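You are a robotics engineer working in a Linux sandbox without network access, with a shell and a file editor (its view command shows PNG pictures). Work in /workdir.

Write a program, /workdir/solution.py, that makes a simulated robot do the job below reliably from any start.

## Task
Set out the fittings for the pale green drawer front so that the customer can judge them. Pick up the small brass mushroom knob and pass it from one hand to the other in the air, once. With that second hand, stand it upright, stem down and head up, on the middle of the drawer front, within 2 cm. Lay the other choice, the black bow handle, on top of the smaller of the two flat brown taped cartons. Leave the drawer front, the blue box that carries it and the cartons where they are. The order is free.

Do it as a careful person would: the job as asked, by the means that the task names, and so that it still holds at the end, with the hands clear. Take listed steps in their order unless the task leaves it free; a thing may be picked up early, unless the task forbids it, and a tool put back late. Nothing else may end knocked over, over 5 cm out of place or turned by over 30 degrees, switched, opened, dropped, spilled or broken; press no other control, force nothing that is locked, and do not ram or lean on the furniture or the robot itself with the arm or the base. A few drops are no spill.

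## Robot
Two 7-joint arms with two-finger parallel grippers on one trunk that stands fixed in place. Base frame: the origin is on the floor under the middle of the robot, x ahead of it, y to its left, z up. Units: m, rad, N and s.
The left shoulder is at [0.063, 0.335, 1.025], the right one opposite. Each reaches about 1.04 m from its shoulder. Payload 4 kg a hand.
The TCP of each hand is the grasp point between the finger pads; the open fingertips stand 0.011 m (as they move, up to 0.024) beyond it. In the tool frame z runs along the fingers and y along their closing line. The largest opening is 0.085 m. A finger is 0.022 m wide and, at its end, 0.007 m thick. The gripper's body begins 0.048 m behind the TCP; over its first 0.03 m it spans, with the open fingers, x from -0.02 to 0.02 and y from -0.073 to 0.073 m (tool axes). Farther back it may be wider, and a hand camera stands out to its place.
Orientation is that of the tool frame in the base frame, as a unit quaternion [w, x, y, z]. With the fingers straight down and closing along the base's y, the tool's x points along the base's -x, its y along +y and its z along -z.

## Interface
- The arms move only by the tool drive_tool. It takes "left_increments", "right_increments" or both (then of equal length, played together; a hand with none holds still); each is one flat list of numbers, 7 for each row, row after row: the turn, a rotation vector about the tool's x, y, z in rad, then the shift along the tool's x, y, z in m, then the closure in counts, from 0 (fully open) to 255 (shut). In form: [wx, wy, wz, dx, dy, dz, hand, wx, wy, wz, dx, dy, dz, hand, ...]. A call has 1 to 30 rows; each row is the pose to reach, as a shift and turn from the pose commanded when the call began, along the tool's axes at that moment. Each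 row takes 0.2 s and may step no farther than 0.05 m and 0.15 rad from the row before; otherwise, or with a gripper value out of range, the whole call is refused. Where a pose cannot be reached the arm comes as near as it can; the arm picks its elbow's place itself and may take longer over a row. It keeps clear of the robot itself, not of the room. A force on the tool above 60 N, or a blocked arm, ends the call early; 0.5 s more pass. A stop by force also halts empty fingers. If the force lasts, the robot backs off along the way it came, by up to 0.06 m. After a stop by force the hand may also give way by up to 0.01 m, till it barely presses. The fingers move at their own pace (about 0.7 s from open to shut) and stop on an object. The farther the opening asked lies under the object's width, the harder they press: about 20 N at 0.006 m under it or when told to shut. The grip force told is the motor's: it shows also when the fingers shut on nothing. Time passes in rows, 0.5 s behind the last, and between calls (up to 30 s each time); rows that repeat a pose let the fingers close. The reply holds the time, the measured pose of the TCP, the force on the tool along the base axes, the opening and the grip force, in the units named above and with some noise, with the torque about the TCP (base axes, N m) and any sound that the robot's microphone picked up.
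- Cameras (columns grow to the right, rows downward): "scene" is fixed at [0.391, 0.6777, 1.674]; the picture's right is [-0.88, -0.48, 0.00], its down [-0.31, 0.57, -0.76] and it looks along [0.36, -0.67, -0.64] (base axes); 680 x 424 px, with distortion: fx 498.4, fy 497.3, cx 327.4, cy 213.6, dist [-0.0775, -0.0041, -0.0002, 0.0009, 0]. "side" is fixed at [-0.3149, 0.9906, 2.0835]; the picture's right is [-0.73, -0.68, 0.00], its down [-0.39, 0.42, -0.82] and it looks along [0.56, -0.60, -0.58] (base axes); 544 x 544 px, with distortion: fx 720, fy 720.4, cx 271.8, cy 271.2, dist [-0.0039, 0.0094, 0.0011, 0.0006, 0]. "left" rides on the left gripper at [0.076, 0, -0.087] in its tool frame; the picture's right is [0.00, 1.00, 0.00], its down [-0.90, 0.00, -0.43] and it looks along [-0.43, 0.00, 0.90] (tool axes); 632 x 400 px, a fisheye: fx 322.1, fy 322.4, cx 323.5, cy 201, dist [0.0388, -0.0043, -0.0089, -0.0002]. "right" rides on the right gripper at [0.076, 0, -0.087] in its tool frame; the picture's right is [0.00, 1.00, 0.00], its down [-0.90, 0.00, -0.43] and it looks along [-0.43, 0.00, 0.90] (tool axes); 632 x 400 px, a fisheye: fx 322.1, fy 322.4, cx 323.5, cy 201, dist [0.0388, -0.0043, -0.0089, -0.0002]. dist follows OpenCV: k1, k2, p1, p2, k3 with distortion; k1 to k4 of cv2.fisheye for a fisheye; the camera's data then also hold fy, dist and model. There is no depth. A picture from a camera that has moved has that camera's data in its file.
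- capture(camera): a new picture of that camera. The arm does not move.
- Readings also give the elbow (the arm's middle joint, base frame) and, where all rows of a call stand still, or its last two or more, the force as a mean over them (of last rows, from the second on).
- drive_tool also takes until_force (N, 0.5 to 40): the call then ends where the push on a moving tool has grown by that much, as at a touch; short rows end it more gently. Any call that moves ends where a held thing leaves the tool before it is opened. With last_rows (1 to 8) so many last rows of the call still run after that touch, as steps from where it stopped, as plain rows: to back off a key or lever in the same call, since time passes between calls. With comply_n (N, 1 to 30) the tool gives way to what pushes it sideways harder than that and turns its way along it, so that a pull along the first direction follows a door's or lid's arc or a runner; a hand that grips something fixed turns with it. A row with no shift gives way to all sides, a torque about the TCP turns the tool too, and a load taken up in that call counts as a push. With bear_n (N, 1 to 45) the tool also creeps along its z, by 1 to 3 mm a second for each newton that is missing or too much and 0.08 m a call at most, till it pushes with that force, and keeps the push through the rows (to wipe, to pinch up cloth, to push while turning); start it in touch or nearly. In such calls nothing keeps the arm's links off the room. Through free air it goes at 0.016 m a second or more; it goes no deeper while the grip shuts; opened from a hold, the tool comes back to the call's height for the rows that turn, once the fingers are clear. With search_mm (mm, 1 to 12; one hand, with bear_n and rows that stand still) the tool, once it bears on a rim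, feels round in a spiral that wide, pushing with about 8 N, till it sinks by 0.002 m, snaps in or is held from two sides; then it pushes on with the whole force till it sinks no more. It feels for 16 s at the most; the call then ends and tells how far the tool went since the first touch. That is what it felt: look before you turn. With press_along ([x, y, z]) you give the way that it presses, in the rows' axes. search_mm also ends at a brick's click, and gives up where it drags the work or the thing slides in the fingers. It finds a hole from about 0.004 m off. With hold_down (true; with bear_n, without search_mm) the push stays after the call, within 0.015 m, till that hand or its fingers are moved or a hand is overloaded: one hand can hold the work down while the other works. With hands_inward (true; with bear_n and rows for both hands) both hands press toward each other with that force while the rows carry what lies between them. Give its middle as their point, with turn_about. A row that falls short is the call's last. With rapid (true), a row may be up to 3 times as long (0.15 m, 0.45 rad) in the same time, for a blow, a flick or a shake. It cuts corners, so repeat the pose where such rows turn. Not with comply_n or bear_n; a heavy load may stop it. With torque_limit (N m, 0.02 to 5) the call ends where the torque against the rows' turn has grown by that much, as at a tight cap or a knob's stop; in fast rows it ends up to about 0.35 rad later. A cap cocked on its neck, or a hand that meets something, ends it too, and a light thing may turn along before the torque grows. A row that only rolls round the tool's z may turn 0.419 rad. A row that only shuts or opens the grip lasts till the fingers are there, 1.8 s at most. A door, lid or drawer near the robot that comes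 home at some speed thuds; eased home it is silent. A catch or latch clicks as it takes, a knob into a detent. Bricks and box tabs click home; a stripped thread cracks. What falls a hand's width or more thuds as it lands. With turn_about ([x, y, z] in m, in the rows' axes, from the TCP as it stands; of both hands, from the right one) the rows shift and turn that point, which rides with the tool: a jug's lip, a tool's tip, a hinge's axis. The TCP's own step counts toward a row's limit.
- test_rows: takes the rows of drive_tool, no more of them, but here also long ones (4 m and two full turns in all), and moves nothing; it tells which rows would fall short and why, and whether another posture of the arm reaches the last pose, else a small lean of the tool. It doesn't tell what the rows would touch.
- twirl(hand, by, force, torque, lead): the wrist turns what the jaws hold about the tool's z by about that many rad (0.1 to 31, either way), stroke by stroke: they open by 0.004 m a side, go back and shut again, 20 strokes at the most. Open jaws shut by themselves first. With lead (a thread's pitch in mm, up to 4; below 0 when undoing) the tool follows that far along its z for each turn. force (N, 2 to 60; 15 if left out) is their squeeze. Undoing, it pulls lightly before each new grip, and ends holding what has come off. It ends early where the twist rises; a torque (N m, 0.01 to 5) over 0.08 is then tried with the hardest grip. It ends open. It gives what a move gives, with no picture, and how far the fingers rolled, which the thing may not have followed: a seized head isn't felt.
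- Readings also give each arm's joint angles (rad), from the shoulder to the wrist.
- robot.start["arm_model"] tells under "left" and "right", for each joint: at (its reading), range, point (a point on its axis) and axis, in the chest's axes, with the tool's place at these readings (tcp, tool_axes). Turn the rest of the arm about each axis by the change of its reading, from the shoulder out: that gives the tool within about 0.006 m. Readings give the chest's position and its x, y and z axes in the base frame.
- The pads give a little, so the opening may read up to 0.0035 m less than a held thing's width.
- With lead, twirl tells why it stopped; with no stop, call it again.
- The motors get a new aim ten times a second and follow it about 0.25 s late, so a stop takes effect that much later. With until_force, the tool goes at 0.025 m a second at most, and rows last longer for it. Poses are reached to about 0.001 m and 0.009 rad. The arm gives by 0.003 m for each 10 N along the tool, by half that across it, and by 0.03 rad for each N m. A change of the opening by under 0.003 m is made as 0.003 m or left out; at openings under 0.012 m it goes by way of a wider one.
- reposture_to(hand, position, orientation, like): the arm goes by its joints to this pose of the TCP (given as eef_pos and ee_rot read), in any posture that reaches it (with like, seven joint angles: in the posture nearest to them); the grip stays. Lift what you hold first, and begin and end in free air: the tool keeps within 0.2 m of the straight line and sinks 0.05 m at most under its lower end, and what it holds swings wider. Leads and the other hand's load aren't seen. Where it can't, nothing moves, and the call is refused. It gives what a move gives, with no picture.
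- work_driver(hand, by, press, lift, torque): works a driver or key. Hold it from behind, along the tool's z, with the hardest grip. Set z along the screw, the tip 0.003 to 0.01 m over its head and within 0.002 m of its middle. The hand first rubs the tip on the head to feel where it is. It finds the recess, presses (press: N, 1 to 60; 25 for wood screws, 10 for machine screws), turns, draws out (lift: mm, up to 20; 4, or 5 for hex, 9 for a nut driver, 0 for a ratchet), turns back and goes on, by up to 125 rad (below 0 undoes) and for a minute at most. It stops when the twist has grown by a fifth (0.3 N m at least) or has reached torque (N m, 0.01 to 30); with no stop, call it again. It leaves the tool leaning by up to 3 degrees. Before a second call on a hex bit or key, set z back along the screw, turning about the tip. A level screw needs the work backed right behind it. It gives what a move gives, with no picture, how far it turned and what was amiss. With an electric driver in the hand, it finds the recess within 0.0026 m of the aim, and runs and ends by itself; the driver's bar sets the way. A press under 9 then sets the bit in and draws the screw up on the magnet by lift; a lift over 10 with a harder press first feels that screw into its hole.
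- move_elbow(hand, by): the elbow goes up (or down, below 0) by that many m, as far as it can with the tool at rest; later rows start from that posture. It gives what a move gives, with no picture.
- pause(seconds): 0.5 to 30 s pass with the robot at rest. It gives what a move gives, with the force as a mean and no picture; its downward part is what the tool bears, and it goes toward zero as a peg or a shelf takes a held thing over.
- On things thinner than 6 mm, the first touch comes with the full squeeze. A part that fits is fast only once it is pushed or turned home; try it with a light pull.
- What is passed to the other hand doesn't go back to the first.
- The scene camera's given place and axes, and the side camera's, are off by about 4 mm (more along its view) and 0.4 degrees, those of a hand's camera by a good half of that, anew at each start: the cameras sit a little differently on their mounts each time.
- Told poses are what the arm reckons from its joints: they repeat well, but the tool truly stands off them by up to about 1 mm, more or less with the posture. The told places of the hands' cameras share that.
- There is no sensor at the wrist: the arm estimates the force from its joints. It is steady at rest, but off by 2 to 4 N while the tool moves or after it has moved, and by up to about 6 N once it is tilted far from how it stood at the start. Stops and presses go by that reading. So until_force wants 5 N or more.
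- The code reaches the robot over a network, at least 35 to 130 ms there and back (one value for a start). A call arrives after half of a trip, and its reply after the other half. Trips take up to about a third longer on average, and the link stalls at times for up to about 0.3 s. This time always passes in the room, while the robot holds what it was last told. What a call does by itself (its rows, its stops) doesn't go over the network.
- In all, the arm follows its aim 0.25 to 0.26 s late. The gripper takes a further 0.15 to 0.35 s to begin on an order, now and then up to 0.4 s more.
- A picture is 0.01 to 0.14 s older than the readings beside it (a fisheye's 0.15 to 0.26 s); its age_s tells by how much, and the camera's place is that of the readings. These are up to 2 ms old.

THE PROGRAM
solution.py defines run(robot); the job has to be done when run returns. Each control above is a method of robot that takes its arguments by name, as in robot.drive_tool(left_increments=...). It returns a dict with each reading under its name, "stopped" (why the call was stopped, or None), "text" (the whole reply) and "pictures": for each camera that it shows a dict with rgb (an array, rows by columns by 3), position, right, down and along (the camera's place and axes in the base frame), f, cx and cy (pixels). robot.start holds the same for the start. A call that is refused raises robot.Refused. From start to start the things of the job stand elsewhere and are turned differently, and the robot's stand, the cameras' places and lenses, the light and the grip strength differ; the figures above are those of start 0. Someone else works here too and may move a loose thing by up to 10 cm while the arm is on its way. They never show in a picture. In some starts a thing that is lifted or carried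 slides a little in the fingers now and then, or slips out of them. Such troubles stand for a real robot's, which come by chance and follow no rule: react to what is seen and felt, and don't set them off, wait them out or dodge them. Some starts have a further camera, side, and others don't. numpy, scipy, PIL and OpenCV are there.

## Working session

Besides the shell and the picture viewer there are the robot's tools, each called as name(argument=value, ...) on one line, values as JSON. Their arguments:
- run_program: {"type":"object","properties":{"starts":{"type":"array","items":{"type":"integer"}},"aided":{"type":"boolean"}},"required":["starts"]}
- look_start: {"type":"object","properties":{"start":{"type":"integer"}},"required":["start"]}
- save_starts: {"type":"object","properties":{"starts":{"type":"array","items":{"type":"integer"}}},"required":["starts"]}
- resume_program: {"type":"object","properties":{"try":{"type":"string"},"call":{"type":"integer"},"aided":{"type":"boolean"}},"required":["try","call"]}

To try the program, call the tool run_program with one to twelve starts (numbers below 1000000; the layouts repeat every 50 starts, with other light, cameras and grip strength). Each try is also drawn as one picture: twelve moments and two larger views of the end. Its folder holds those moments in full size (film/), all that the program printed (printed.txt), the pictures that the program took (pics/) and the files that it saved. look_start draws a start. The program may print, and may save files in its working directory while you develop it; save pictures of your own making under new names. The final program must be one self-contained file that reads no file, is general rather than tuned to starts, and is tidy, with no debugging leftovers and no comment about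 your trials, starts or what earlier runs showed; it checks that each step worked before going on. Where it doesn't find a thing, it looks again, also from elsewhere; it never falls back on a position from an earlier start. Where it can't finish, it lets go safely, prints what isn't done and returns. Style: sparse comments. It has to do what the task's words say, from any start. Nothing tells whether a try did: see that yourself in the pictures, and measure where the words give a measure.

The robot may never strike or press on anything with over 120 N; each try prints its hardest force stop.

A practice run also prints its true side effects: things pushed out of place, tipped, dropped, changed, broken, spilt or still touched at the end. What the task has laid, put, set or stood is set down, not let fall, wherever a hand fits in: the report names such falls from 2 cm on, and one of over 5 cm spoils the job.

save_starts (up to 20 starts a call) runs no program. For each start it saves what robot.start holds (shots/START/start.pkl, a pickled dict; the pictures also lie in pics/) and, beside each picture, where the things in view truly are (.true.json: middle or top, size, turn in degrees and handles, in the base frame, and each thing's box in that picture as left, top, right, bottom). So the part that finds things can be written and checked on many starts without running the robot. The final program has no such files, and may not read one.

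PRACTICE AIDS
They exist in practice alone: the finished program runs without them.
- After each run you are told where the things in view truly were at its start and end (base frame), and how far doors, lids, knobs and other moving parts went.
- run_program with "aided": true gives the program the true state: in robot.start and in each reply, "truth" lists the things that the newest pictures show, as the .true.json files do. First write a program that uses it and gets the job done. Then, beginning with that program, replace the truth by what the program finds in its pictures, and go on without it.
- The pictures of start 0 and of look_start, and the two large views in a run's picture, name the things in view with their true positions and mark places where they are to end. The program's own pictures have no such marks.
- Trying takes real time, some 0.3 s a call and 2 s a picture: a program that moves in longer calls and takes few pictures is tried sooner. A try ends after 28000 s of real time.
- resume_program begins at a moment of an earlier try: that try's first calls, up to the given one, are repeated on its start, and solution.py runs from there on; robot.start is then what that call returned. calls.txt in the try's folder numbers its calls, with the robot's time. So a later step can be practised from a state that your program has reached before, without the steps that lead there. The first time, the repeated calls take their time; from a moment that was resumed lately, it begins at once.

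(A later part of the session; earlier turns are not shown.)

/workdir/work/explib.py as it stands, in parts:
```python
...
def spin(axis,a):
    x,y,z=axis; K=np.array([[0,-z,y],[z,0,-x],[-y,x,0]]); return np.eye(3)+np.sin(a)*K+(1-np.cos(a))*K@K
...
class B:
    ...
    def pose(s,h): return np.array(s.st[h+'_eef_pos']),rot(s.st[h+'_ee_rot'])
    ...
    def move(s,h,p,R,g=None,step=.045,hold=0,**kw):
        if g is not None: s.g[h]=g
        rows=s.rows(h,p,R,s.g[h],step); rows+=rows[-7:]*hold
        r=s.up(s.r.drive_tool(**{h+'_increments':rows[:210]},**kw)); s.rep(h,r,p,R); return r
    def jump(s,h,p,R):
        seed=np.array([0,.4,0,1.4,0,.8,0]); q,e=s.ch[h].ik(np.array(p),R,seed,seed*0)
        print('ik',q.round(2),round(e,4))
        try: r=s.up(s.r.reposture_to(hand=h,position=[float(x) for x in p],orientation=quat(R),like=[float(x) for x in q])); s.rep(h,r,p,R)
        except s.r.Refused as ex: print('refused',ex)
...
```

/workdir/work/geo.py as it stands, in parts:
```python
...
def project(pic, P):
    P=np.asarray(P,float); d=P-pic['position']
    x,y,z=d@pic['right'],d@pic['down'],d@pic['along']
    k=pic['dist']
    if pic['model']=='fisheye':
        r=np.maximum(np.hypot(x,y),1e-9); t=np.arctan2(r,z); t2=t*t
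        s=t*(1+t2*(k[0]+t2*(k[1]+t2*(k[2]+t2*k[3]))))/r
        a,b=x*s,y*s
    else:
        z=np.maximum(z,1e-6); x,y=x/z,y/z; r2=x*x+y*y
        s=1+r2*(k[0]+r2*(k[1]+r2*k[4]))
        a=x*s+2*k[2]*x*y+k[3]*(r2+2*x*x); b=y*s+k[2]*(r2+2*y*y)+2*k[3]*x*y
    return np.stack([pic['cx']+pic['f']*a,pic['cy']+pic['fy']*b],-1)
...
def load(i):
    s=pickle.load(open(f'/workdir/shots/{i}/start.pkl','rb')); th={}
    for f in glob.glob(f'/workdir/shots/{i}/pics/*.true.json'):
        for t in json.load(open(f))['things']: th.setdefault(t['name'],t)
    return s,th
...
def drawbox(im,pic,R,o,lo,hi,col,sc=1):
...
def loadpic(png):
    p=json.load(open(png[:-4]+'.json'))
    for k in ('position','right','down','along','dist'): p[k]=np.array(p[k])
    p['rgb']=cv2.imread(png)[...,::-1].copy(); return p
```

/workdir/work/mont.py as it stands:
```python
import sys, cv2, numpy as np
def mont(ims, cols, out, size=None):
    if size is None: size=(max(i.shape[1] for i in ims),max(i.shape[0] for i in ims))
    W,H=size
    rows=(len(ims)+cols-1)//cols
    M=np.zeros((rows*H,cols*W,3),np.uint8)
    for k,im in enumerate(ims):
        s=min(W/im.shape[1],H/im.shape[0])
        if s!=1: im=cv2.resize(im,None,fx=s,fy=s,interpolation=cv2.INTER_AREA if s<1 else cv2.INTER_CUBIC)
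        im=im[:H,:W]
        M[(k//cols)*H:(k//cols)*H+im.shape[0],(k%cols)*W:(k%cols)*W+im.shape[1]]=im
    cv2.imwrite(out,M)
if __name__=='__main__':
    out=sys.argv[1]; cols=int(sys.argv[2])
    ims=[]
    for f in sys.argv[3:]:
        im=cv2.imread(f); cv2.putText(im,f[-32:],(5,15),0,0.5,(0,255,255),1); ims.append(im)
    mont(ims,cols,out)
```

run_program(starts=[12], aided=true)

```text
start 12: the program ran to its end; ended at 81 s after 43 calls; force stops 0; side effects: none; picture: runs/007_start12/film.png
truly, at the start (base frame, m): brass knob middle [0.875, 0.509, 0.988], turned -160.0 degrees; drawer front middle [0.77, 0.28, 1.058], turned 0.0 degrees; bow handle middle [0.817, -0.353, 0.876], turned 95.0 degrees; runner kit carton middle [0.808, 0.297, 0.947], turned -90.0 degrees
truly, at the end (base frame, m): brass knob middle [0.875, 0.507, 0.988], turned -152.0 degrees; drawer front middle [0.77, 0.28, 1.058], turned 0.0 degrees; bow handle middle [0.817, -0.353, 0.876], turned 95.0 degrees; runner kit carton middle [0.808, 0.297, 0.947], turned -90.0 degrees; lunch box lid middle [0.787, 0.28, 1.042], turned to -0.0 degrees (shut 0.0, open 105.0); lunch box middle [0.79, 0.28, 0.996], turned -90.0 degrees; hood fan button middle [0.65, 0.115, 1.528], slid to -0.0 (shut 0.0, open 0.005); flat pack carton middle [0.768, 0.333, 0.895], turned -89.0 degrees
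truly, parts that move: lunch box lid turns from 0 (shut) to 105 (open) degrees: -0 at the start, -0 to -0 on the way, -0 at the end; hood fan button slides from 0 (shut) to 5 (open) mm: -0 at the start, -0 to -0 on the way, -0 at the end; hood filter flap turns from 0 (shut) to 70 (open) degrees: 0 at the start, 0 to 0 on the way, 0 at the end
.321, 2.18, -0.188, -0.168, 1.911] [-2.5, -3.6, 0.8] 0.0853 0.1
left t 41.2 err [ 0.0004 -0.0013 -0.0001] 0.0026 None [1.677, 0.126, 1.326, 2.171, 0.136, -0.284, -0.244] [-2.8, -0.4, -0.6] 0.0313 35.7
right t 42.1 err [ 0.0721 -0.0175 -0.015 ] 0.1551 stopped in row 2 (right hand): the arm was blocked (upper arm on something outside); the commanded pose is now the measured one [2.389, -1.799, 1.306, 2.222, -0.175, -0.213, 1.908] [-2.1, -2.8, 1.9] 0.0853 0.0
left t 45.1 err [-0.0005 -0.0005  0.0002] 0.0029 None [1.803, 0.323, 1.641, 2.176, 0.777, -0.41, 0.59] [-2.1, -0.1, -1.4] 0.0313 35.8
left t 48.1 err [0.0002 0.0005 0.0003] 0.002 None [1.651, 0.115, 1.293, 2.173, 0.103, -0.286, -0.204] [-4.0, -2.2, -1.2] 0.0313 35.9
left t 51.0 err [ 0.0002  0.     -0.0012] 0.003 None [1.265, 0.072, 0.836, 2.168, -0.211, -0.297, -1.445] [-3.2, -0.1, -1.1] 0.0313 36.2
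left t 54.1 err [ 0.0003 -0.0001  0.0003] 0.0025 None [1.655, 0.119, 1.299, 2.173, 0.112, -0.288, -0.216] [-3.5, -1.8, -2.2] 0.0313 35.5
right t 56.9 err [ 0.0005 -0.0007 -0.0004] 0.0027 None [0.768, -0.257, 0.621, 2.21, -0.981, 0.279, 1.278] [-1.2, -0.7, 0.5] 0.0853 0.0
ik [-0.27  0.1  -0.07  1.71 -0.25  0.57  0.36] 0.0
left t 62.9 err [ 0.0002 -0.0004  0.    ] 0.0029 None [-0.239, 0.103, -0.038, 1.707, -0.257, 0.571, 0.365] [-2.7, 0.1, -1.9] 0.0307 35.7
left t 64.8 err [ 0.0001  0.0009 -0.0004] 0.004 None [-0.316, 0.81, -0.035, 0.955, -0.318, 0.642, 0.483] [-2.1, 0.2, 0.0] 0.0307 36.0
left t 66.7 err [-0.0006 -0.0011 -0.0001] 0.0024 None [-0.323, 0.829, -0.058, 1.023, -0.326, 0.557, 0.513] [-1.1, 0.0, -0.5] 0.0307 36.2
left t 68.5 err [0.0002 0.0003 0.0005] 0.0018 None [-0.325, 0.829, -0.058, 1.021, -0.326, 0.557, 0.513] [-1.8, -0.4, -0.6] 0.0551 0.0
left t 69.8 err [-0.0002 -0.0004  0.0005] 0.0064 None [-0.379, 0.595, -0.08, 1.215, -0.326, 0.6, 0.531] [-1.1, -0.8, -0.1] 0.0551 0.1
left t 71.6 err [ 0.0007 -0.0001  0.0006] 0.0049 None [-0.258, 0.106, -0.065, 1.7, -0.239, 0.578, 0.346] [-2.8, -0.1, -0.9] 0.0551 0.1
left t 74.6 err [-0.001  -0.0008  0.0004] 0.0038 None [-0.314, 0.131, -0.873, 2.129, -0.649, -0.379, 0.637] [-3.3, -1.7, -0.3] 0.0853 0.0
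right t 78.2 err [ 0.023  -0.0758  0.008 ] 0.4695 stopped in row 6 (right hand): the arm was blocked; the commanded pose is now the measured one [2.663, -1.81, 0.506, 2.529, -0.993, -1.361, 2.269] [-1.8, -3.1, 1.4] 0.0853 0.0
left t 81.3 err [-0.0001  0.     -0.0001] 0.0034 None [0.005, 0.089, -0.513, 2.138, -0.532, -0.347, 2.058] [-2.6, -1.2, -0.7] 0.0853 0.1
```

```bash
cd /workdir; ls runs/007_start12; head -14 runs/007_start12/printed.txt | cut -c1-220; cat > work/hand.py <<'E'
import sys; sys.path.insert(0,'/workdir/work')
from geo import *; from mont import mont
L=pickle.load(open('/workdir/runs/007_start12/log.pkl','rb'))
print([(i,l[0]) for i,l in enumerate(L)])
ims=[L[i][1]['rgb'][...,::-1] for i in (1,2,3,6,7,8,9,10,13)]
mont(ims,3,'/workdir/work/m1.png')
for i in (3,4,5,6,7,8):
    K=[t for t in L[i][6] if t['name']=='brass knob']; p,R=L[i][2]
    if K: print(i,K[0]['centre'],K[0]['tilt'],(R.T@(np.array(K[0]['centre'])-p)).round(4))
E
python3 work/hand.py
```

```text
calls.txt
film
film.png
log.pkl
pics
printed.txt
solution.py
ik [-0.56  0.04 -0.02  1.45 -0.28  1.2   0.58] 0.0
left t 8.7 err [-0.0001  0.0005  0.0001] 0.005 None [-0.52, 0.044, 0.028, 1.454, -0.288, 1.201, 0.59] [-3.4, -0.3, -0.9] 0.0853 0.0
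left t 11.4 err [-0.0002  0.0009  0.    ] 0.0072 None [-0.365, 0.595, -0.049, 1.211, -0.361, 0.609, 0.559] [-2.4, -1.0, -1.4] 0.0551 0.3
left t 12.5 err [-0.0005 -0.0007 -0.0005] 0.0062 None [-0.328, 0.749, -0.038, 1.091, -0.356, 0.579, 0.536] [-2.0, -0.4, 0.4] 0.0551 0.0
left t 13.3 err [0.0008 0.0014 0.0044] 0.0057 None [-0.314, 0.826, -0.031, 1.011, -0.353, 0.569, 0.525] [-2.4, 0.0, 2.4] 0.0551 0.1
left t 15.9 err [-0.0002 -0.0025 -0.0044] 0.0021 None [-0.311, 0.829, -0.037, 1.03, -0.354, 0.55, 0.529] [-1.4, -0.4, -0.6] 0.0316 35.2
left t 16.9 err [ 0.      0.0002 -0.001 ] 0.0044 None [-0.298, 0.799, 0.002, 0.908, -0.328, 0.703, 0.468] [-3.2, -1.3, -1.0] 0.0316 35.8
left t 19.7 err [0.0001 0.0012 0.0004] 0.0087 None [-0.243, 0.103, -0.031, 1.71, -0.288, 0.571, 0.401] [-2.6, 0.2, -0.5] 0.0313 35.8
left t 22.5 err [-0.0001  0.0009 -0.0008] 0.0035 None [0.243, 0.117, -0.237, 1.696, 0.213, 0.56, -0.258] [-2.7, 0.2, -0.8] 0.0313 36.0
ik [ 0.09 -0.18 -0.02  1.66  0.06  1.14 -0.13] 0.0
right t 30.7 err [-0.0001  0.0002 -0.0004] 0.0033 None [0.103, -0.18, -0.017, 1.658, 0.066, 1.145, -0.131] [-0.3, 0.5, 0.5] 0.0853 0.0
right t 33.9 err [0.0009 0.0004 0.0004] 0.0042 None [1.965, -1.395, 1.496, 2.182, -0.394, 0.22, 1.782] [-1.6, -3.0, 1.0] 0.0853 0.1
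right t 35.4 err [-0.0256 -0.075  -0.0042] 0.1909 stopped in row 5 (right hand): the arm was blocked; the commanded pose is now the measured one [2.381, -1.798, 1.382, 2.114, -0.213, -0.096, 1.929] [-2.3, -1.8, 0.1] 0.08
right t 36.4 err [ 0.0622 -0.01   -0.058 ] 0.1543 stopped in row 3 (right hand): the arm was blocked (upper arm on something outside); the commanded pose is now the measured one [2.389, -1.801, 1.321, 2.18, -0.188, -0.16
[(0, 'left'), (1, 'left'), (2, 'left'), (3, 'left'), (4, 'left'), (5, 'left'), (6, 'right'), (7, 'right'), (8, 'right'), (9, 'right'), (10, 'right'), (11, 'left'), (12, 'left'), (13, 'right'), (14, 'right')]
3 [0.875, 0.507, 0.988] 1 [-0.0024 -0.0005  0.0177]
4 [0.876, 0.51, 1.042] 1 [-0.0013 -0.0008  0.0178]
5 [0.591, 0.098, 1.135] 1 [-0.0019 -0.0011  0.0181]
6 [0.591, 0.098, 1.135] 1 [-0.0013 -0.0008  0.018 ]
7 [0.591, 0.099, 1.135] 1 [-0.0013 -0.001   0.0179]
8 [0.595, 0.094, 1.143] 25 [-0.0012 -0.0008  0.0166]
```

View /workdir/work/m1.png

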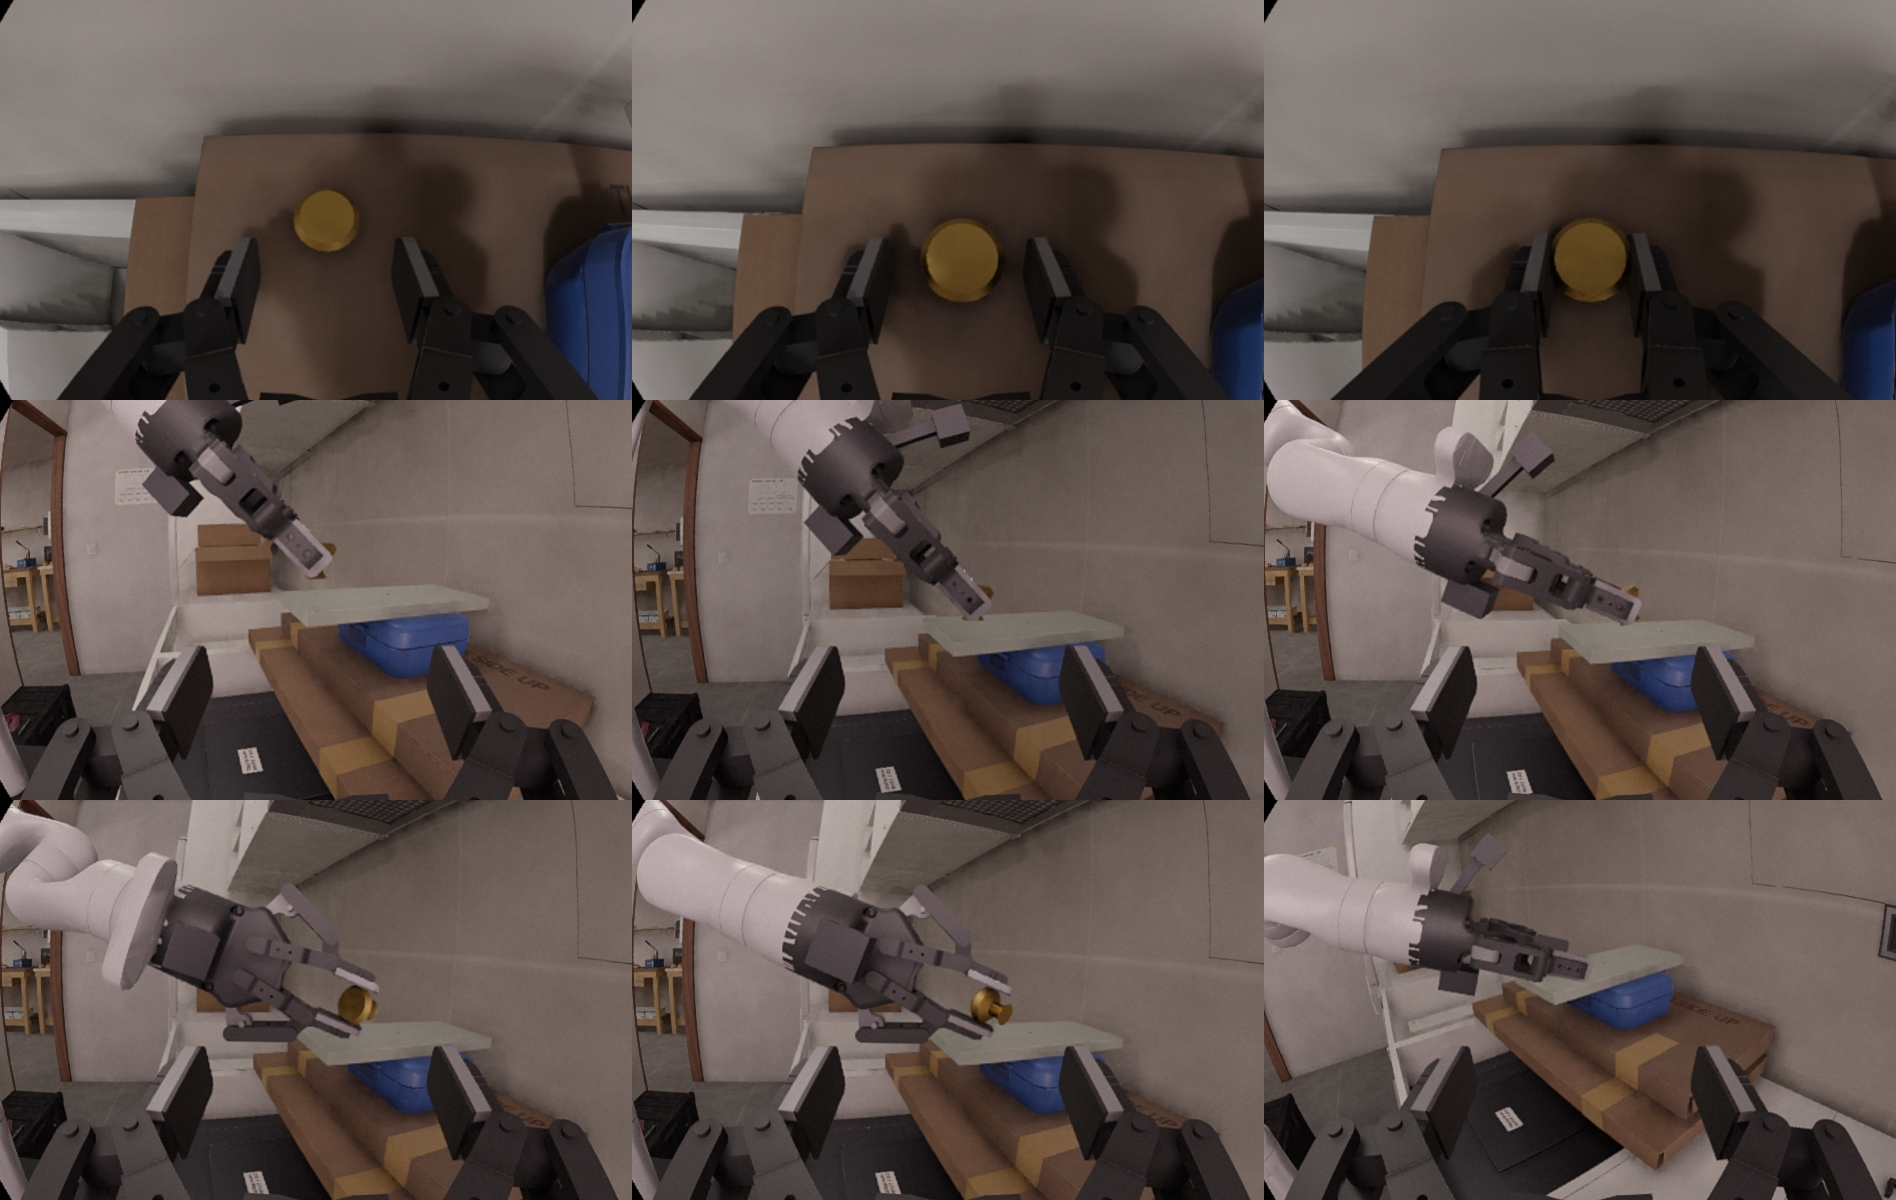

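```bash
cd /workdir; cat > work/hand2.py <<'E'
import sys; sys.path.insert(0,'/workdir/work')
from geo import *; from mont import mont
L=pickle.load(open('/workdir/runs/007_start12/log.pkl','rb'))
def ortho(i,plane,val,zr=(-.26,.04),ar=(-.1,.12),sc=3000):
    pic=L[i][1]; p,R=L[i][2]
    z=np.arange(zr[0],zr[1],1/sc); a=np.arange(ar[1],ar[0],-1/sc); Z,A=np.meshgrid(z,a)
    P=np.stack([A,A*0+val,Z] if plane=='y' else [A*0+val,A,Z],-1)@R.T+p
    uv=project(pic,P).astype(np.float32); im=cv2.remap(pic['rgb'][...,::-1],uv[...,0],uv[...,1],cv2.INTER_CUBIC)
    im=(255*(im/255.)**.6).astype(np.uint8).copy()
    for zz in np.arange(-.26,.04,.02):
        u=int((zz-zr[0])*sc); cv2.line(im,(u,0),(u,2000),(0,200,0),1); cv2.putText(im,'%d'%round(zz*1e3),(u+1,12),0,.4,(0,0,255))
    for aa in np.arange(-.1,.12,.02):
        v=int((ar[1]-aa)*sc); cv2.line(im,(0,v),(2000,v),(0,200,0),1); cv2.putText(im,'%d'%round(aa*1e3),(0,v-2),0,.4,(0,0,255))
    print(i,'cam in tool',(R.T@(pic['position']-p)).round(3))
    return im
mont([ortho(8,'y',0),ortho(7,'y',0),ortho(10,'x',-.01),ortho(9,'x',.06)],2,'/workdir/work/m1.png')
E
python3 work/hand2.py
```

```text
8 cam in tool [ 0.025  0.255 -0.036]
7 cam in tool [ 0.013  0.252 -0.03 ]
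10 cam in tool [-0.255  0.026 -0.037]
9 cam in tool [ 0.254 -0.024 -0.036]
```

View /workdir/work/m1.png

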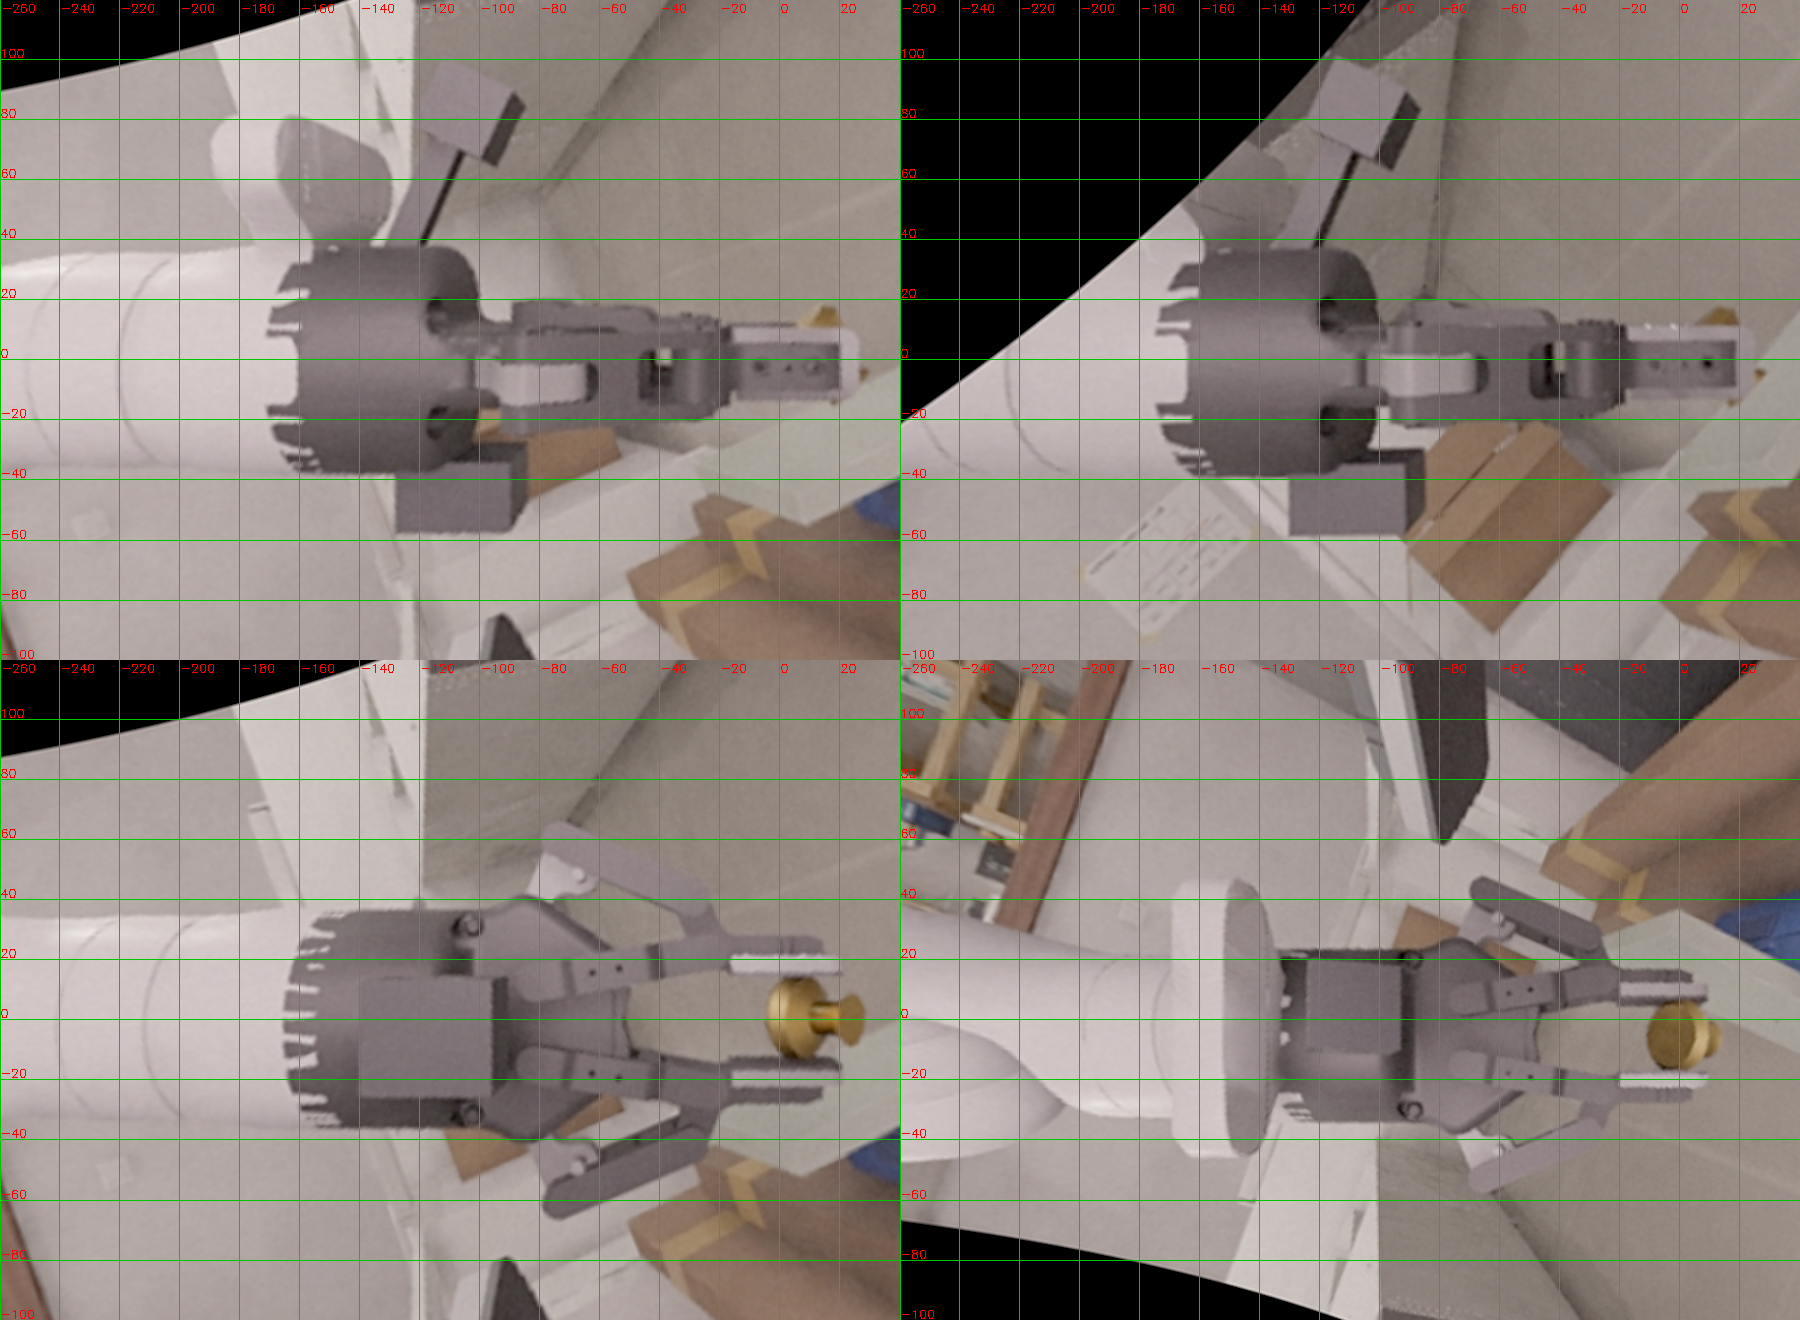

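```bash
cd /workdir; cat > work/hand3.py <<'E'
import sys; sys.path.insert(0,'/workdir/work')
from geo import *; from mont import mont
exec(open('/workdir/work/hand2.py').read().split('mont([')[0])
a=ortho(14,'x',0.014,zr=(-.16,.04),ar=(-.1,.1),sc=3000)
pic=loadpic('/workdir/runs/005_start3/pics/008_left.png'); im=(255*(pic['rgb'][...,::-1]/255.)**.6).astype(np.uint8).copy()
drawbox(im,pic,np.eye(3),np.array([.82,.13,0]),(-.15,-.07,1.049),(.15,.07,1.067),(0,255,0))
print(pic['position'],pic['right'])
pic=L[10][1]; u,v=project(pic,L[10][2][0]+L[10][2][1][:,2]*.016).round().astype(int)
k=cv2.resize(pic['rgb'][v-32:v+32,u-32:u+32,::-1],None,fx=9,fy=9,interpolation=cv2.INTER_CUBIC)
mont([a,im,(255*(k/255.)**.6).astype(np.uint8)],3,'/workdir/work/m1.png')
E
python3 work/hand3.py
```

```text
14 cam in tool [ 0.311 -0.055 -0.091]
[0.8314 0.2836 1.1665] [-0.0149 -0.999   0.0411]
```

View /workdir/work/m1.png

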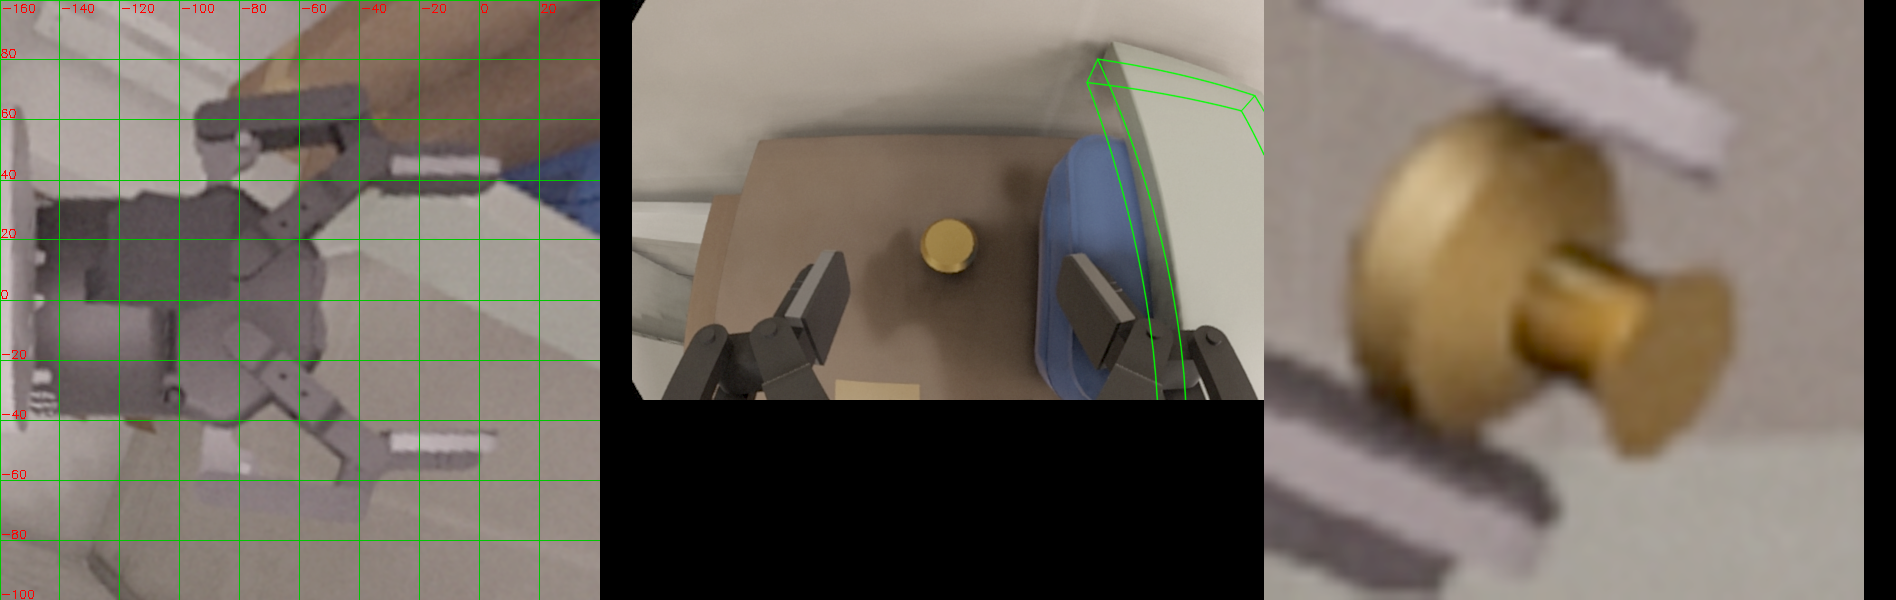

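```bash
cd /workdir; cat > work/clear.py <<'E'
import numpy as np, itertools
from scipy.spatial import ConvexHull, cKDTree
from scipy.optimize import minimize
def circ(y,z,r,x): return [(s*x,y+r*np.cos(a),z+r*np.sin(a)) for a in np.arange(8)*np.pi/4 for s in (-1,1)]
def box(x,y,z): return list(itertools.product(x,y,z))
def parts(w):
    h=w/2; yj=h+7.5; zj=-78.5+np.sqrt(57.5**2-(yj-13.2)**2); tip=zj+44.5
    t=np.arctan2(zj+78.5,yj-13.2)-np.arctan2(44,37)
    yc,zc=30.6+31.8*np.cos(t-.13),-84.5+31.8*np.sin(t-.13)
    P=[]
    for s in (1,-1):
        L=[box((-11,11),(h,h+7),(tip-37.5,tip)),
           circ(yj,zj,6,14)+circ(yj+18,zj-6.5,6,14)+box((-7,7),(h+7,h+13),(tip-7,)),
           circ(yj,zj,6,14)+circ(13.2,-78.5,6,19.5)+circ((yj*.6+13.2*.4),(zj*.6-78.5*.4),6,19.5),
           circ(yj+18,zj-6.5,6,14)+circ(yc,zc,6,14)]
        P+=[np.array(l)*[1,s,1] for l in L]
    P+=[np.array(box((-20,20),(-40,40),(-100,-75))+box((-14,14),(-15,15),(-52,))),np.array([(38*np.cos(a),38*np.sin(a),z) for a in np.arange(12)*np.pi/6 for z in (-100,-260)]),
        np.array(box((-54,-33),(-17,17),(-123,-87))),np.array(box((63,98),(-17,17),(-122,-87))+box((38,),(-10,10),(-125,))),np.array(box((38,80),(-46,46),(-185,-135)))]
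    return P
def dist(A,B):
    D=(A[:,None]-B[None]).reshape(-1,3); x=D[np.argmin((D**2).sum(1))].astype(float)
    for _ in range(300):
        s=D[np.argmin(D@x)]; d=x-s; g=x@d
        if g<1e-2*np.linalg.norm(x)+1e-9: break
        x=x-min(1,g/(d@d))*d
    return np.linalg.norm(x)
def aim(az,el):
    az,el=np.radians(az),np.radians(el)
    z=np.array([np.cos(az)*np.cos(el),np.sin(az)*np.cos(el),-np.sin(el)])
    y=np.array([np.sin(az),-np.cos(az),0]); return np.stack([np.cross(y,z),y,z],1)
def clr(a1,a2,phi,g1,g2,w1=31,w2=31):
    A=[(p-[g1[0],0,g1[1]])@aim(0,a1).T for p in parts(w1)]; B=[(p-[g2[0],0,g2[1]])@aim(phi,a2).T for p in parts(w2)]
    best=(1e9,)
    for i,a in enumerate(A):
        for j,b in enumerate(B):
            if np.linalg.norm(np.maximum(0,np.maximum(a.min(0)-b.max(0),b.min(0)-a.max(0))))<best[0]:
                best=min(best,(round(dist(a,b),1),i,j))
    return best
if __name__=='__main__':
    print(parts(31)[0].max(0),parts(85)[0].max(0),parts(85)[3].max(0),parts(31)[3].max(0))
    for a2 in (10,15,22,30):
        for a1 in (60,70,80,90):
            print(a2,a1,[ (phi,clr(a1,a2,phi,(0,15),(0,14))) for phi in (80,90,100)],clr(a1,a2,90,(0,15),(0,14),w1=40),clr(a1,a2,90,(0,15),(0,14),w1=50))
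E
python3 work/clear.py | sed 's/np.float64//g'
```

```text
[11.         22.5        22.65871513] [11.         49.5        10.18155724] [ 14.          74.         -34.81844276] [ 14.          65.91541298 -22.34128487]
10 60 [(80, ((0.0), 0, 0)), (90, ((0.0), 0, 4)), (100, ((0.0), 0, 4))] ((0.0), 0, 4) ((0.0), 0, 4)
10 70 [(80, ((0.0), 0, 0)), (90, ((0.0), 0, 4)), (100, ((0.0), 0, 4))] ((0.0), 0, 4) ((0.0), 0, 4)
10 80 [(80, ((0.2), 0, 0)), (90, ((0.8), 1, 6)), (100, ((0.0), 0, 4))] ((0.1), 1, 6) ((0.0), 1, 6)
10 90 [(80, ((0.4), 1, 2)), (90, ((4.5), 0, 0)), (100, ((0.4), 1, 6))] ((3.8), 1, 2) ((2.8), 1, 2)
15 60 [(80, ((0.0), 0, 0)), (90, ((0.0), 0, 4)), (100, ((0.0), 0, 4))] ((0.0), 0, 4) ((0.0), 0, 4)
15 70 [(80, ((0.0), 0, 0)), (90, ((0.0), 0, 4)), (100, ((0.0), 0, 4))] ((0.0), 0, 4) ((0.0), 0, 4)
15 80 [(80, ((0.2), 0, 0)), (90, ((0.0), 1, 6)), (100, ((0.0), 0, 4))] ((0.0), 1, 6) ((0.0), 1, 6)
15 90 [(80, ((0.0), 1, 2)), (90, ((3.0), 1, 2)), (100, ((0.0), 1, 6))] ((1.8), 1, 2) ((0.7), 1, 2)
22 60 [(80, ((0.0), 0, 0)), (90, ((0.0), 0, 4)), (100, ((0.0), 0, 4))] ((0.0), 0, 4) ((0.0), 0, 4)
22 70 [(80, ((0.0), 0, 0)), (90, ((0.0), 0, 4)), (100, ((0.0), 0, 4))] ((0.0), 0, 4) ((0.0), 0, 5)
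22 80 [(80, ((0.0), 1, 6)), (90, ((0.0), 1, 4)), (100, ((0.0), 0, 4))] ((0.0), 1, 5) ((0.0), 1, 6)
22 90 [(80, ((0.0), 1, 2)), (90, ((0.0), 1, 2)), (100, ((0.0), 1, 6))] ((0.0), 1, 2) ((0.0), 1, 2)
30 60 [(80, ((0.0), 0, 0)), (90, ((0.0), 0, 4)), (100, ((0.0), 0, 4))] ((0.0), 0, 4) ((0.0), 0, 4)
30 70 [(80, ((0.0), 0, 4)), (90, ((0.0), 0, 4)), (100, ((0.0), 0, 4))] ((0.0), 0, 4) ((0.0), 0, 5)
30 80 [(80, ((0.0), 1, 6)), (90, ((0.0), 1, 4)), (100, ((0.0), 0, 4))] ((0.0), 1, 5) ((0.0), 1, 5)
30 90 [(80, ((0.0), 1, 1)), (90, ((0.0), 1, 2)), (100, ((0.0), 1, 5))] ((0.0), 1, 2) ((0.0), 1, 2)
```

```bash
cd /workdir
cat > work/clear2.py <<'E'
import sys; sys.path.insert(0,'/workdir/work')
from clear import *
for a2 in (0,5,10,15,20):
  for g1,g2 in (((0,15),(0,14)),((0,17),(3,15)),((0,18),(5,16))):
    print(a2,g1,g2,[(a1,clr(a1,a2,90,g1,g2)[0]) for a1 in (70,75,80,85,90)],'open1',clr(90,a2,90,g1,g2,w1=42)[0],'open2',clr(90,a2,90,g1,g2,w2=50)[0])
E
python3 work/clear2.py | sed 's/np.float64//g; s/[()]//g'
```

```text
0 0, 15 0, 14 [70, 0.6, 75, 1.6, 80, 2.7, 85, 3.7, 90, 4.5] open1 4.5 open2 14.0
0 0, 17 3, 15 [70, 1.4, 75, 2.3, 80, 3.2, 85, 4.0, 90, 4.5] open1 4.5 open2 14.0
0 0, 18 5, 16 [70, 2.0, 75, 2.8, 80, 3.5, 85, 4.1, 90, 4.5] open1 4.5 open2 14.0
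5 0, 15 0, 14 [70, 0.1, 75, 0.9, 80, 2.3, 85, 3.5, 90, 4.5] open1 4.5 open2 14.0
5 0, 17 3, 15 [70, 0.8, 75, 1.8, 80, 2.8, 85, 3.8, 90, 4.5] open1 4.5 open2 14.0
5 0, 18 5, 16 [70, 1.4, 75, 2.3, 80, 3.2, 85, 4.0, 90, 4.5] open1 4.5 open2 14.0
10 0, 15 0, 14 [70, 0.0, 75, 0.0, 80, 0.8, 85, 2.7, 90, 4.5] open1 3.5 open2 11.7
10 0, 17 3, 15 [70, 0.1, 75, 1.1, 80, 2.5, 85, 3.6, 90, 4.5] open1 4.5 open2 14.0
10 0, 18 5, 16 [70, 0.8, 75, 1.8, 80, 2.8, 85, 3.8, 90, 4.5] open1 4.5 open2 14.0
15 0, 15 0, 14 [70, 0.0, 75, 0.0, 80, 0.0, 85, 0.8, 90, 3.0] open1 1.6 open2 9.0
15 0, 17 3, 15 [70, 0.0, 75, 0.0, 80, 1.0, 85, 2.8, 90, 4.5] open1 3.5 open2 11.5
15 0, 18 5, 16 [70, 0.0, 75, 0.8, 80, 2.3, 85, 3.6, 90, 4.5] open1 4.5 open2 13.2
20 0, 15 0, 14 [70, 0.0, 75, 0.0, 80, 0.0, 85, 0.0, 90, 0.8] open1 0.0 open2 6.2
20 0, 17 3, 15 [70, 0.0, 75, 0.0, 80, 0.0, 85, 0.7, 90, 3.0] open1 1.4 open2 8.6
20 0, 18 5, 16 [70, 0.0, 75, 0.0, 80, 0.5, 85, 2.2, 90, 4.4] open1 2.8 open2 10.2
```

```bash
cd /workdir; cat work/explib.py > solution.py; cat >> solution.py <<'E'
def cl(w): return int(round(np.interp(w*1e3,[0,8.4,18,31.9,42,51.9,69.3,85.3],[255,230,200,160,130,100,50,0])))
def run(robot):
    b=B(robot); shot=b.cap
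    T={t['name']:t for t in robot.start['truth']}
    K=np.array(T['brass knob']['centre']); D=np.array(T['drawer front']['centre'])
    def knob(h,cam):
        shot(cam); t=[t for t in b.st['truth'] if t['name']=='brass knob']
        p,R=b.pose(h)
        if t: print('   knob',t[0]['centre'],t[0]['tilt'],'in',h,(R.T@(np.array(t[0]['centre'])-p)).round(4))
    def at(h,G,R,g=(0,0,.015),**kw):
        kw.setdefault('hold',2); return b.move(h,np.array(G)-R@np.array(g),R,**kw)
    def grip(h,w): b.move(h,*b.pose(h),g=cl(w))
    up=np.array([0,0,1.])
    b.jump('left',[.5,.4,1.2],aim(0,60))
    R=aim(0,45); G=K+.007*up
    grip('left',.046)
    at('left',G-R[:,2]*.12,R); at('left',G-R[:,2]*.03,R); at('left',G,R,step=.01)
    grip('left',0); knob('left','left')
    at('left',G+.015*up,R,step=.01)
    S=np.array([D[0]-.135,D[1]+.23,.94])
    at('left',[S[0],S[1],1.01],R); at('left',S+.008*up,R,step=.02); at('left',S-.004*up,R,until_force=5,hold=0); knob('left','left')
    grip('left',.05); 
    R=aim(0,90); at('left',S+.002*up,R,g=None or (0,0,.017)); at('left',S,R,(0,0,.017)); knob('left','left')
    grip('left',0); knob('left','left')
    at('left',S+.03*up,aim(0,85),(0,0,.017),step=.01)
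    at('left',S+.16*up,aim(0,55),(0,0,.017))
    H=np.array([D[0]-.12,D[1]-.05,1.17])
    az2=45; F=aim(az2,0); F=spin(F[:,2],np.radians(-40))@spin(up,np.radians(az2))
    R2=F@aim(0,14); R1=F@aim(-90,90)
    print(R1.round(2),R2.round(2))
    at('left',H+[0,.1,0],aim(-10,50),(0,0,.017))
    b.jump('left',H-R1[:,2]*.017,R1); knob('left','left')
    grip('right',.05)
    g2=np.array([.002,0,.015])
    b.jump('right',H-R2@g2-R2[:,2]*.12,R2); knob('left','right')
    at('right',H-R2[:,2]*.05,R2,g2); knob('left','right')
    r=at('right',H,R2,g2,step=.008,until_force=8); print(r['text']); knob('right','right'); shot('scene')
    grip('right',0); print(b.st['text']); knob('right','right'); shot('left')
    grip('left',.04); knob('right','right')
    at('left',H-R1[:,2]*.06,R1,(0,0,.017),step=.01); knob('right','right');shot('left')
    at('left',H-R1[:,2]*.15+[0,.05,0],R1,(0,0,.017))
    R=aim(60,14); G=D+[0,0,.009+.02]
    at('right',G+.06*up,R,g2); knob('right','right')
    at('right',G+.008*up,R,g2,step=.015); at('right',G-.004*up,R,g2,until_force=5,hold=0); knob('right','right'); shot('scene'); shot('left')
    grip('right',.05); at('right',G-R[:,2]*.08,R,g2,step=.015); knob('right','right')
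E
sed -i 's/at(.left.,S+.002\*up,R,g=None or (0,0,.017))/at("left",S+.002*up,R,(0,0,.017))/' solution.py
```

```text
(no output)
```

run_program(starts=[3], aided=true)

```text
start 3: the program ran to its end; ended at 70 s after 50 calls; force stops 0; side effects: none; picture: runs/008_start3/film.png
truly, at the start (base frame, m): brass knob middle [0.892, 0.28, 0.988], turned 12.0 degrees; drawer front middle [0.82, 0.13, 1.058], turned 0.0 degrees; bow handle middle [0.765, -0.482, 0.876], turned 148.0 degrees; runner kit carton middle [0.858, 0.147, 0.947], turned -90.0 degrees
truly, at the end (base frame, m): brass knob middle [0.811, 0.316, 0.988], turned 17.0 degrees; drawer front middle [0.824, 0.115, 1.058], turned -2.0 degrees; bow handle middle [0.765, -0.482, 0.876], turned 148.0 degrees; runner kit carton middle [0.858, 0.147, 0.947], turned -90.0 degrees; lunch box lid middle [0.843, 0.111, 1.042], turned to -0.0 degrees (shut 0.0, open 105.0); lunch box middle [0.845, 0.111, 0.996], turned -93.0 degrees; flat pack carton middle [0.818, 0.183, 0.895], turned -89.0 degrees
truly, parts that move: lunch box lid turns from 0 (shut) to 105 (open) degrees: -0 at the start, -0 to -0 on the way, -0 at the end; oven mode dial turns from 0 (shut) to 120 (open) degrees: 0 at the start, 0 to 0 on the way, 0 at the end; hood filter flap turns from 0 (shut) to 70 (open) degrees: 0 at the start, 0 to 0 on the way, 0 at the end
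-0.0199 -0.185   0.2734]
right t 55.3 err [-0.0001  0.      0.    ] 0.0 None [0.457, 0.45, -0.086, 1.717, 0.227, -0.417, 0.56] [-3.3, 0.6, 1.2] 0.022 28.7
clock: 55.3
left_eef_pos: [0.6928, 0.0875, 1.1833]
left_ee_rot: [0.132, 0.867, -0.36, 0.317]
left_ft_force: [-1.3, 1.0, 0.2]
left_mean force: [-1.32, 1.12, 0.15]
left_wrist_torque: [-0.17, -0.18, 0.05]
left_gripper_width: 0.0
left_finger_force: 21.5
left_joint angles: [0.093, 0.475, -0.201, 1.042, -0.29, 1.033, 0.614]
left_elbow: [0.2509, 0.318, 1.4]
right_eef_pos: [0.6889, 0.0694, 1.1715]
right_ee_rot: [0.026, 0.601, 0.479, 0.639]
right_ft_force: [-3.3, 0.6, 1.2]
right_mean force: [-3.31, 0.44, 1.17]
right_wrist_torque: [-0.21, -0.04, -0.3]
right_gripper_width: 0.022
right_finger_force: 28.7
right_joint angles: [0.457, 0.45, -0.086, 1.717, 0.227, -0.417, 0.56]
right_elbow: [0.226, -0.254, 1.404]
right joints allow a turn about the tool's z of: [6.283, -5.411]
chest position: [-0.0001, 0.0001, 1.0247]
chest axes: [[1.0, 0.0, 0.0], [0.0, 1.0, 0.0], [0.0, 0.0, 1.0]]
   knob [0.811, 0.316, 0.988] 0 in right [-0.0199 -0.1849  0.2735]
left t 56.8 err [-0.0019 -0.0031 -0.0018] 0.004 None [0.094, 0.473, -0.204, 1.051, -0.293, 1.028, 0.614] [-1.7, -2.3, -1.5] 0.0421 0.2
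   knob [0.811, 0.316, 0.988] 0 in right [-0.0258 -0.1842  0.2728]
left t 59.2 err [ 0.001  -0.0136 -0.0175] 0.0502 None [0.045, 0.438, -0.22, 1.0, -0.325, 1.164, 0.637] [8.8, -19.9, -21.1] 0.0374 0.0
   knob [0.811, 0.316, 0.988] 0 in right [-0.0765 -0.1804  0.271 ]
left t 61.2 err [-0.0069  0.0132  0.02  ] 0.0566 None [-0.162, 0.283, -0.185, 0.89, -0.389, 1.412, 0.709] [-0.7, 1.5, 0.1] 0.04 0.0
right t 63.6 err [ 0.0002 -0.0003  0.0001] 0.0075 None [-0.075, 1.236, -1.503, 0.88, 0.757, 0.469, 0.525] [-1.9, 0.3, 1.7] 0.0 21.2
   knob [0.811, 0.316, 0.988] 0 in right [-0.1128 -0.1014  0.2063]
right t 65.4 err [-0.0003  0.0002  0.    ] 0.004 None [-0.101, 1.302, -1.473, 0.967, 0.768, 0.37, 0.543] [-2.7, -0.1, 1.6] 0.0 20.2
right t 66.5 err [-0.0001  0.0004 -0.0004] 0.005 None [-0.106, 1.319, -1.466, 0.983, 0.77, 0.349, 0.548] [-2.4, -0.2, 1.8] 0.0 21.0
   knob [0.811, 0.316, 0.988] 0 in right [-0.0524 -0.0996  0.1899]
right t 68.2 err [-0.0001 -0.0001  0.0008] 0.0085 None [-0.106, 1.312, -1.454, 0.991, 0.771, 0.333, 0.536] [-1.0, 0.1, 1.9] 0.0497 0.0
right t 70.4 err [ 0.0006 -0.0002 -0.0005] 0.0025 None [-0.307, 1.236, -1.47, 1.229, 0.738, 0.298, 0.497] [-2.2, 0.2, 2.0] 0.0497 0.1
   knob [0.811, 0.316, 0.988] 0 in right [-0.0561 -0.1008  0.2707]
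```

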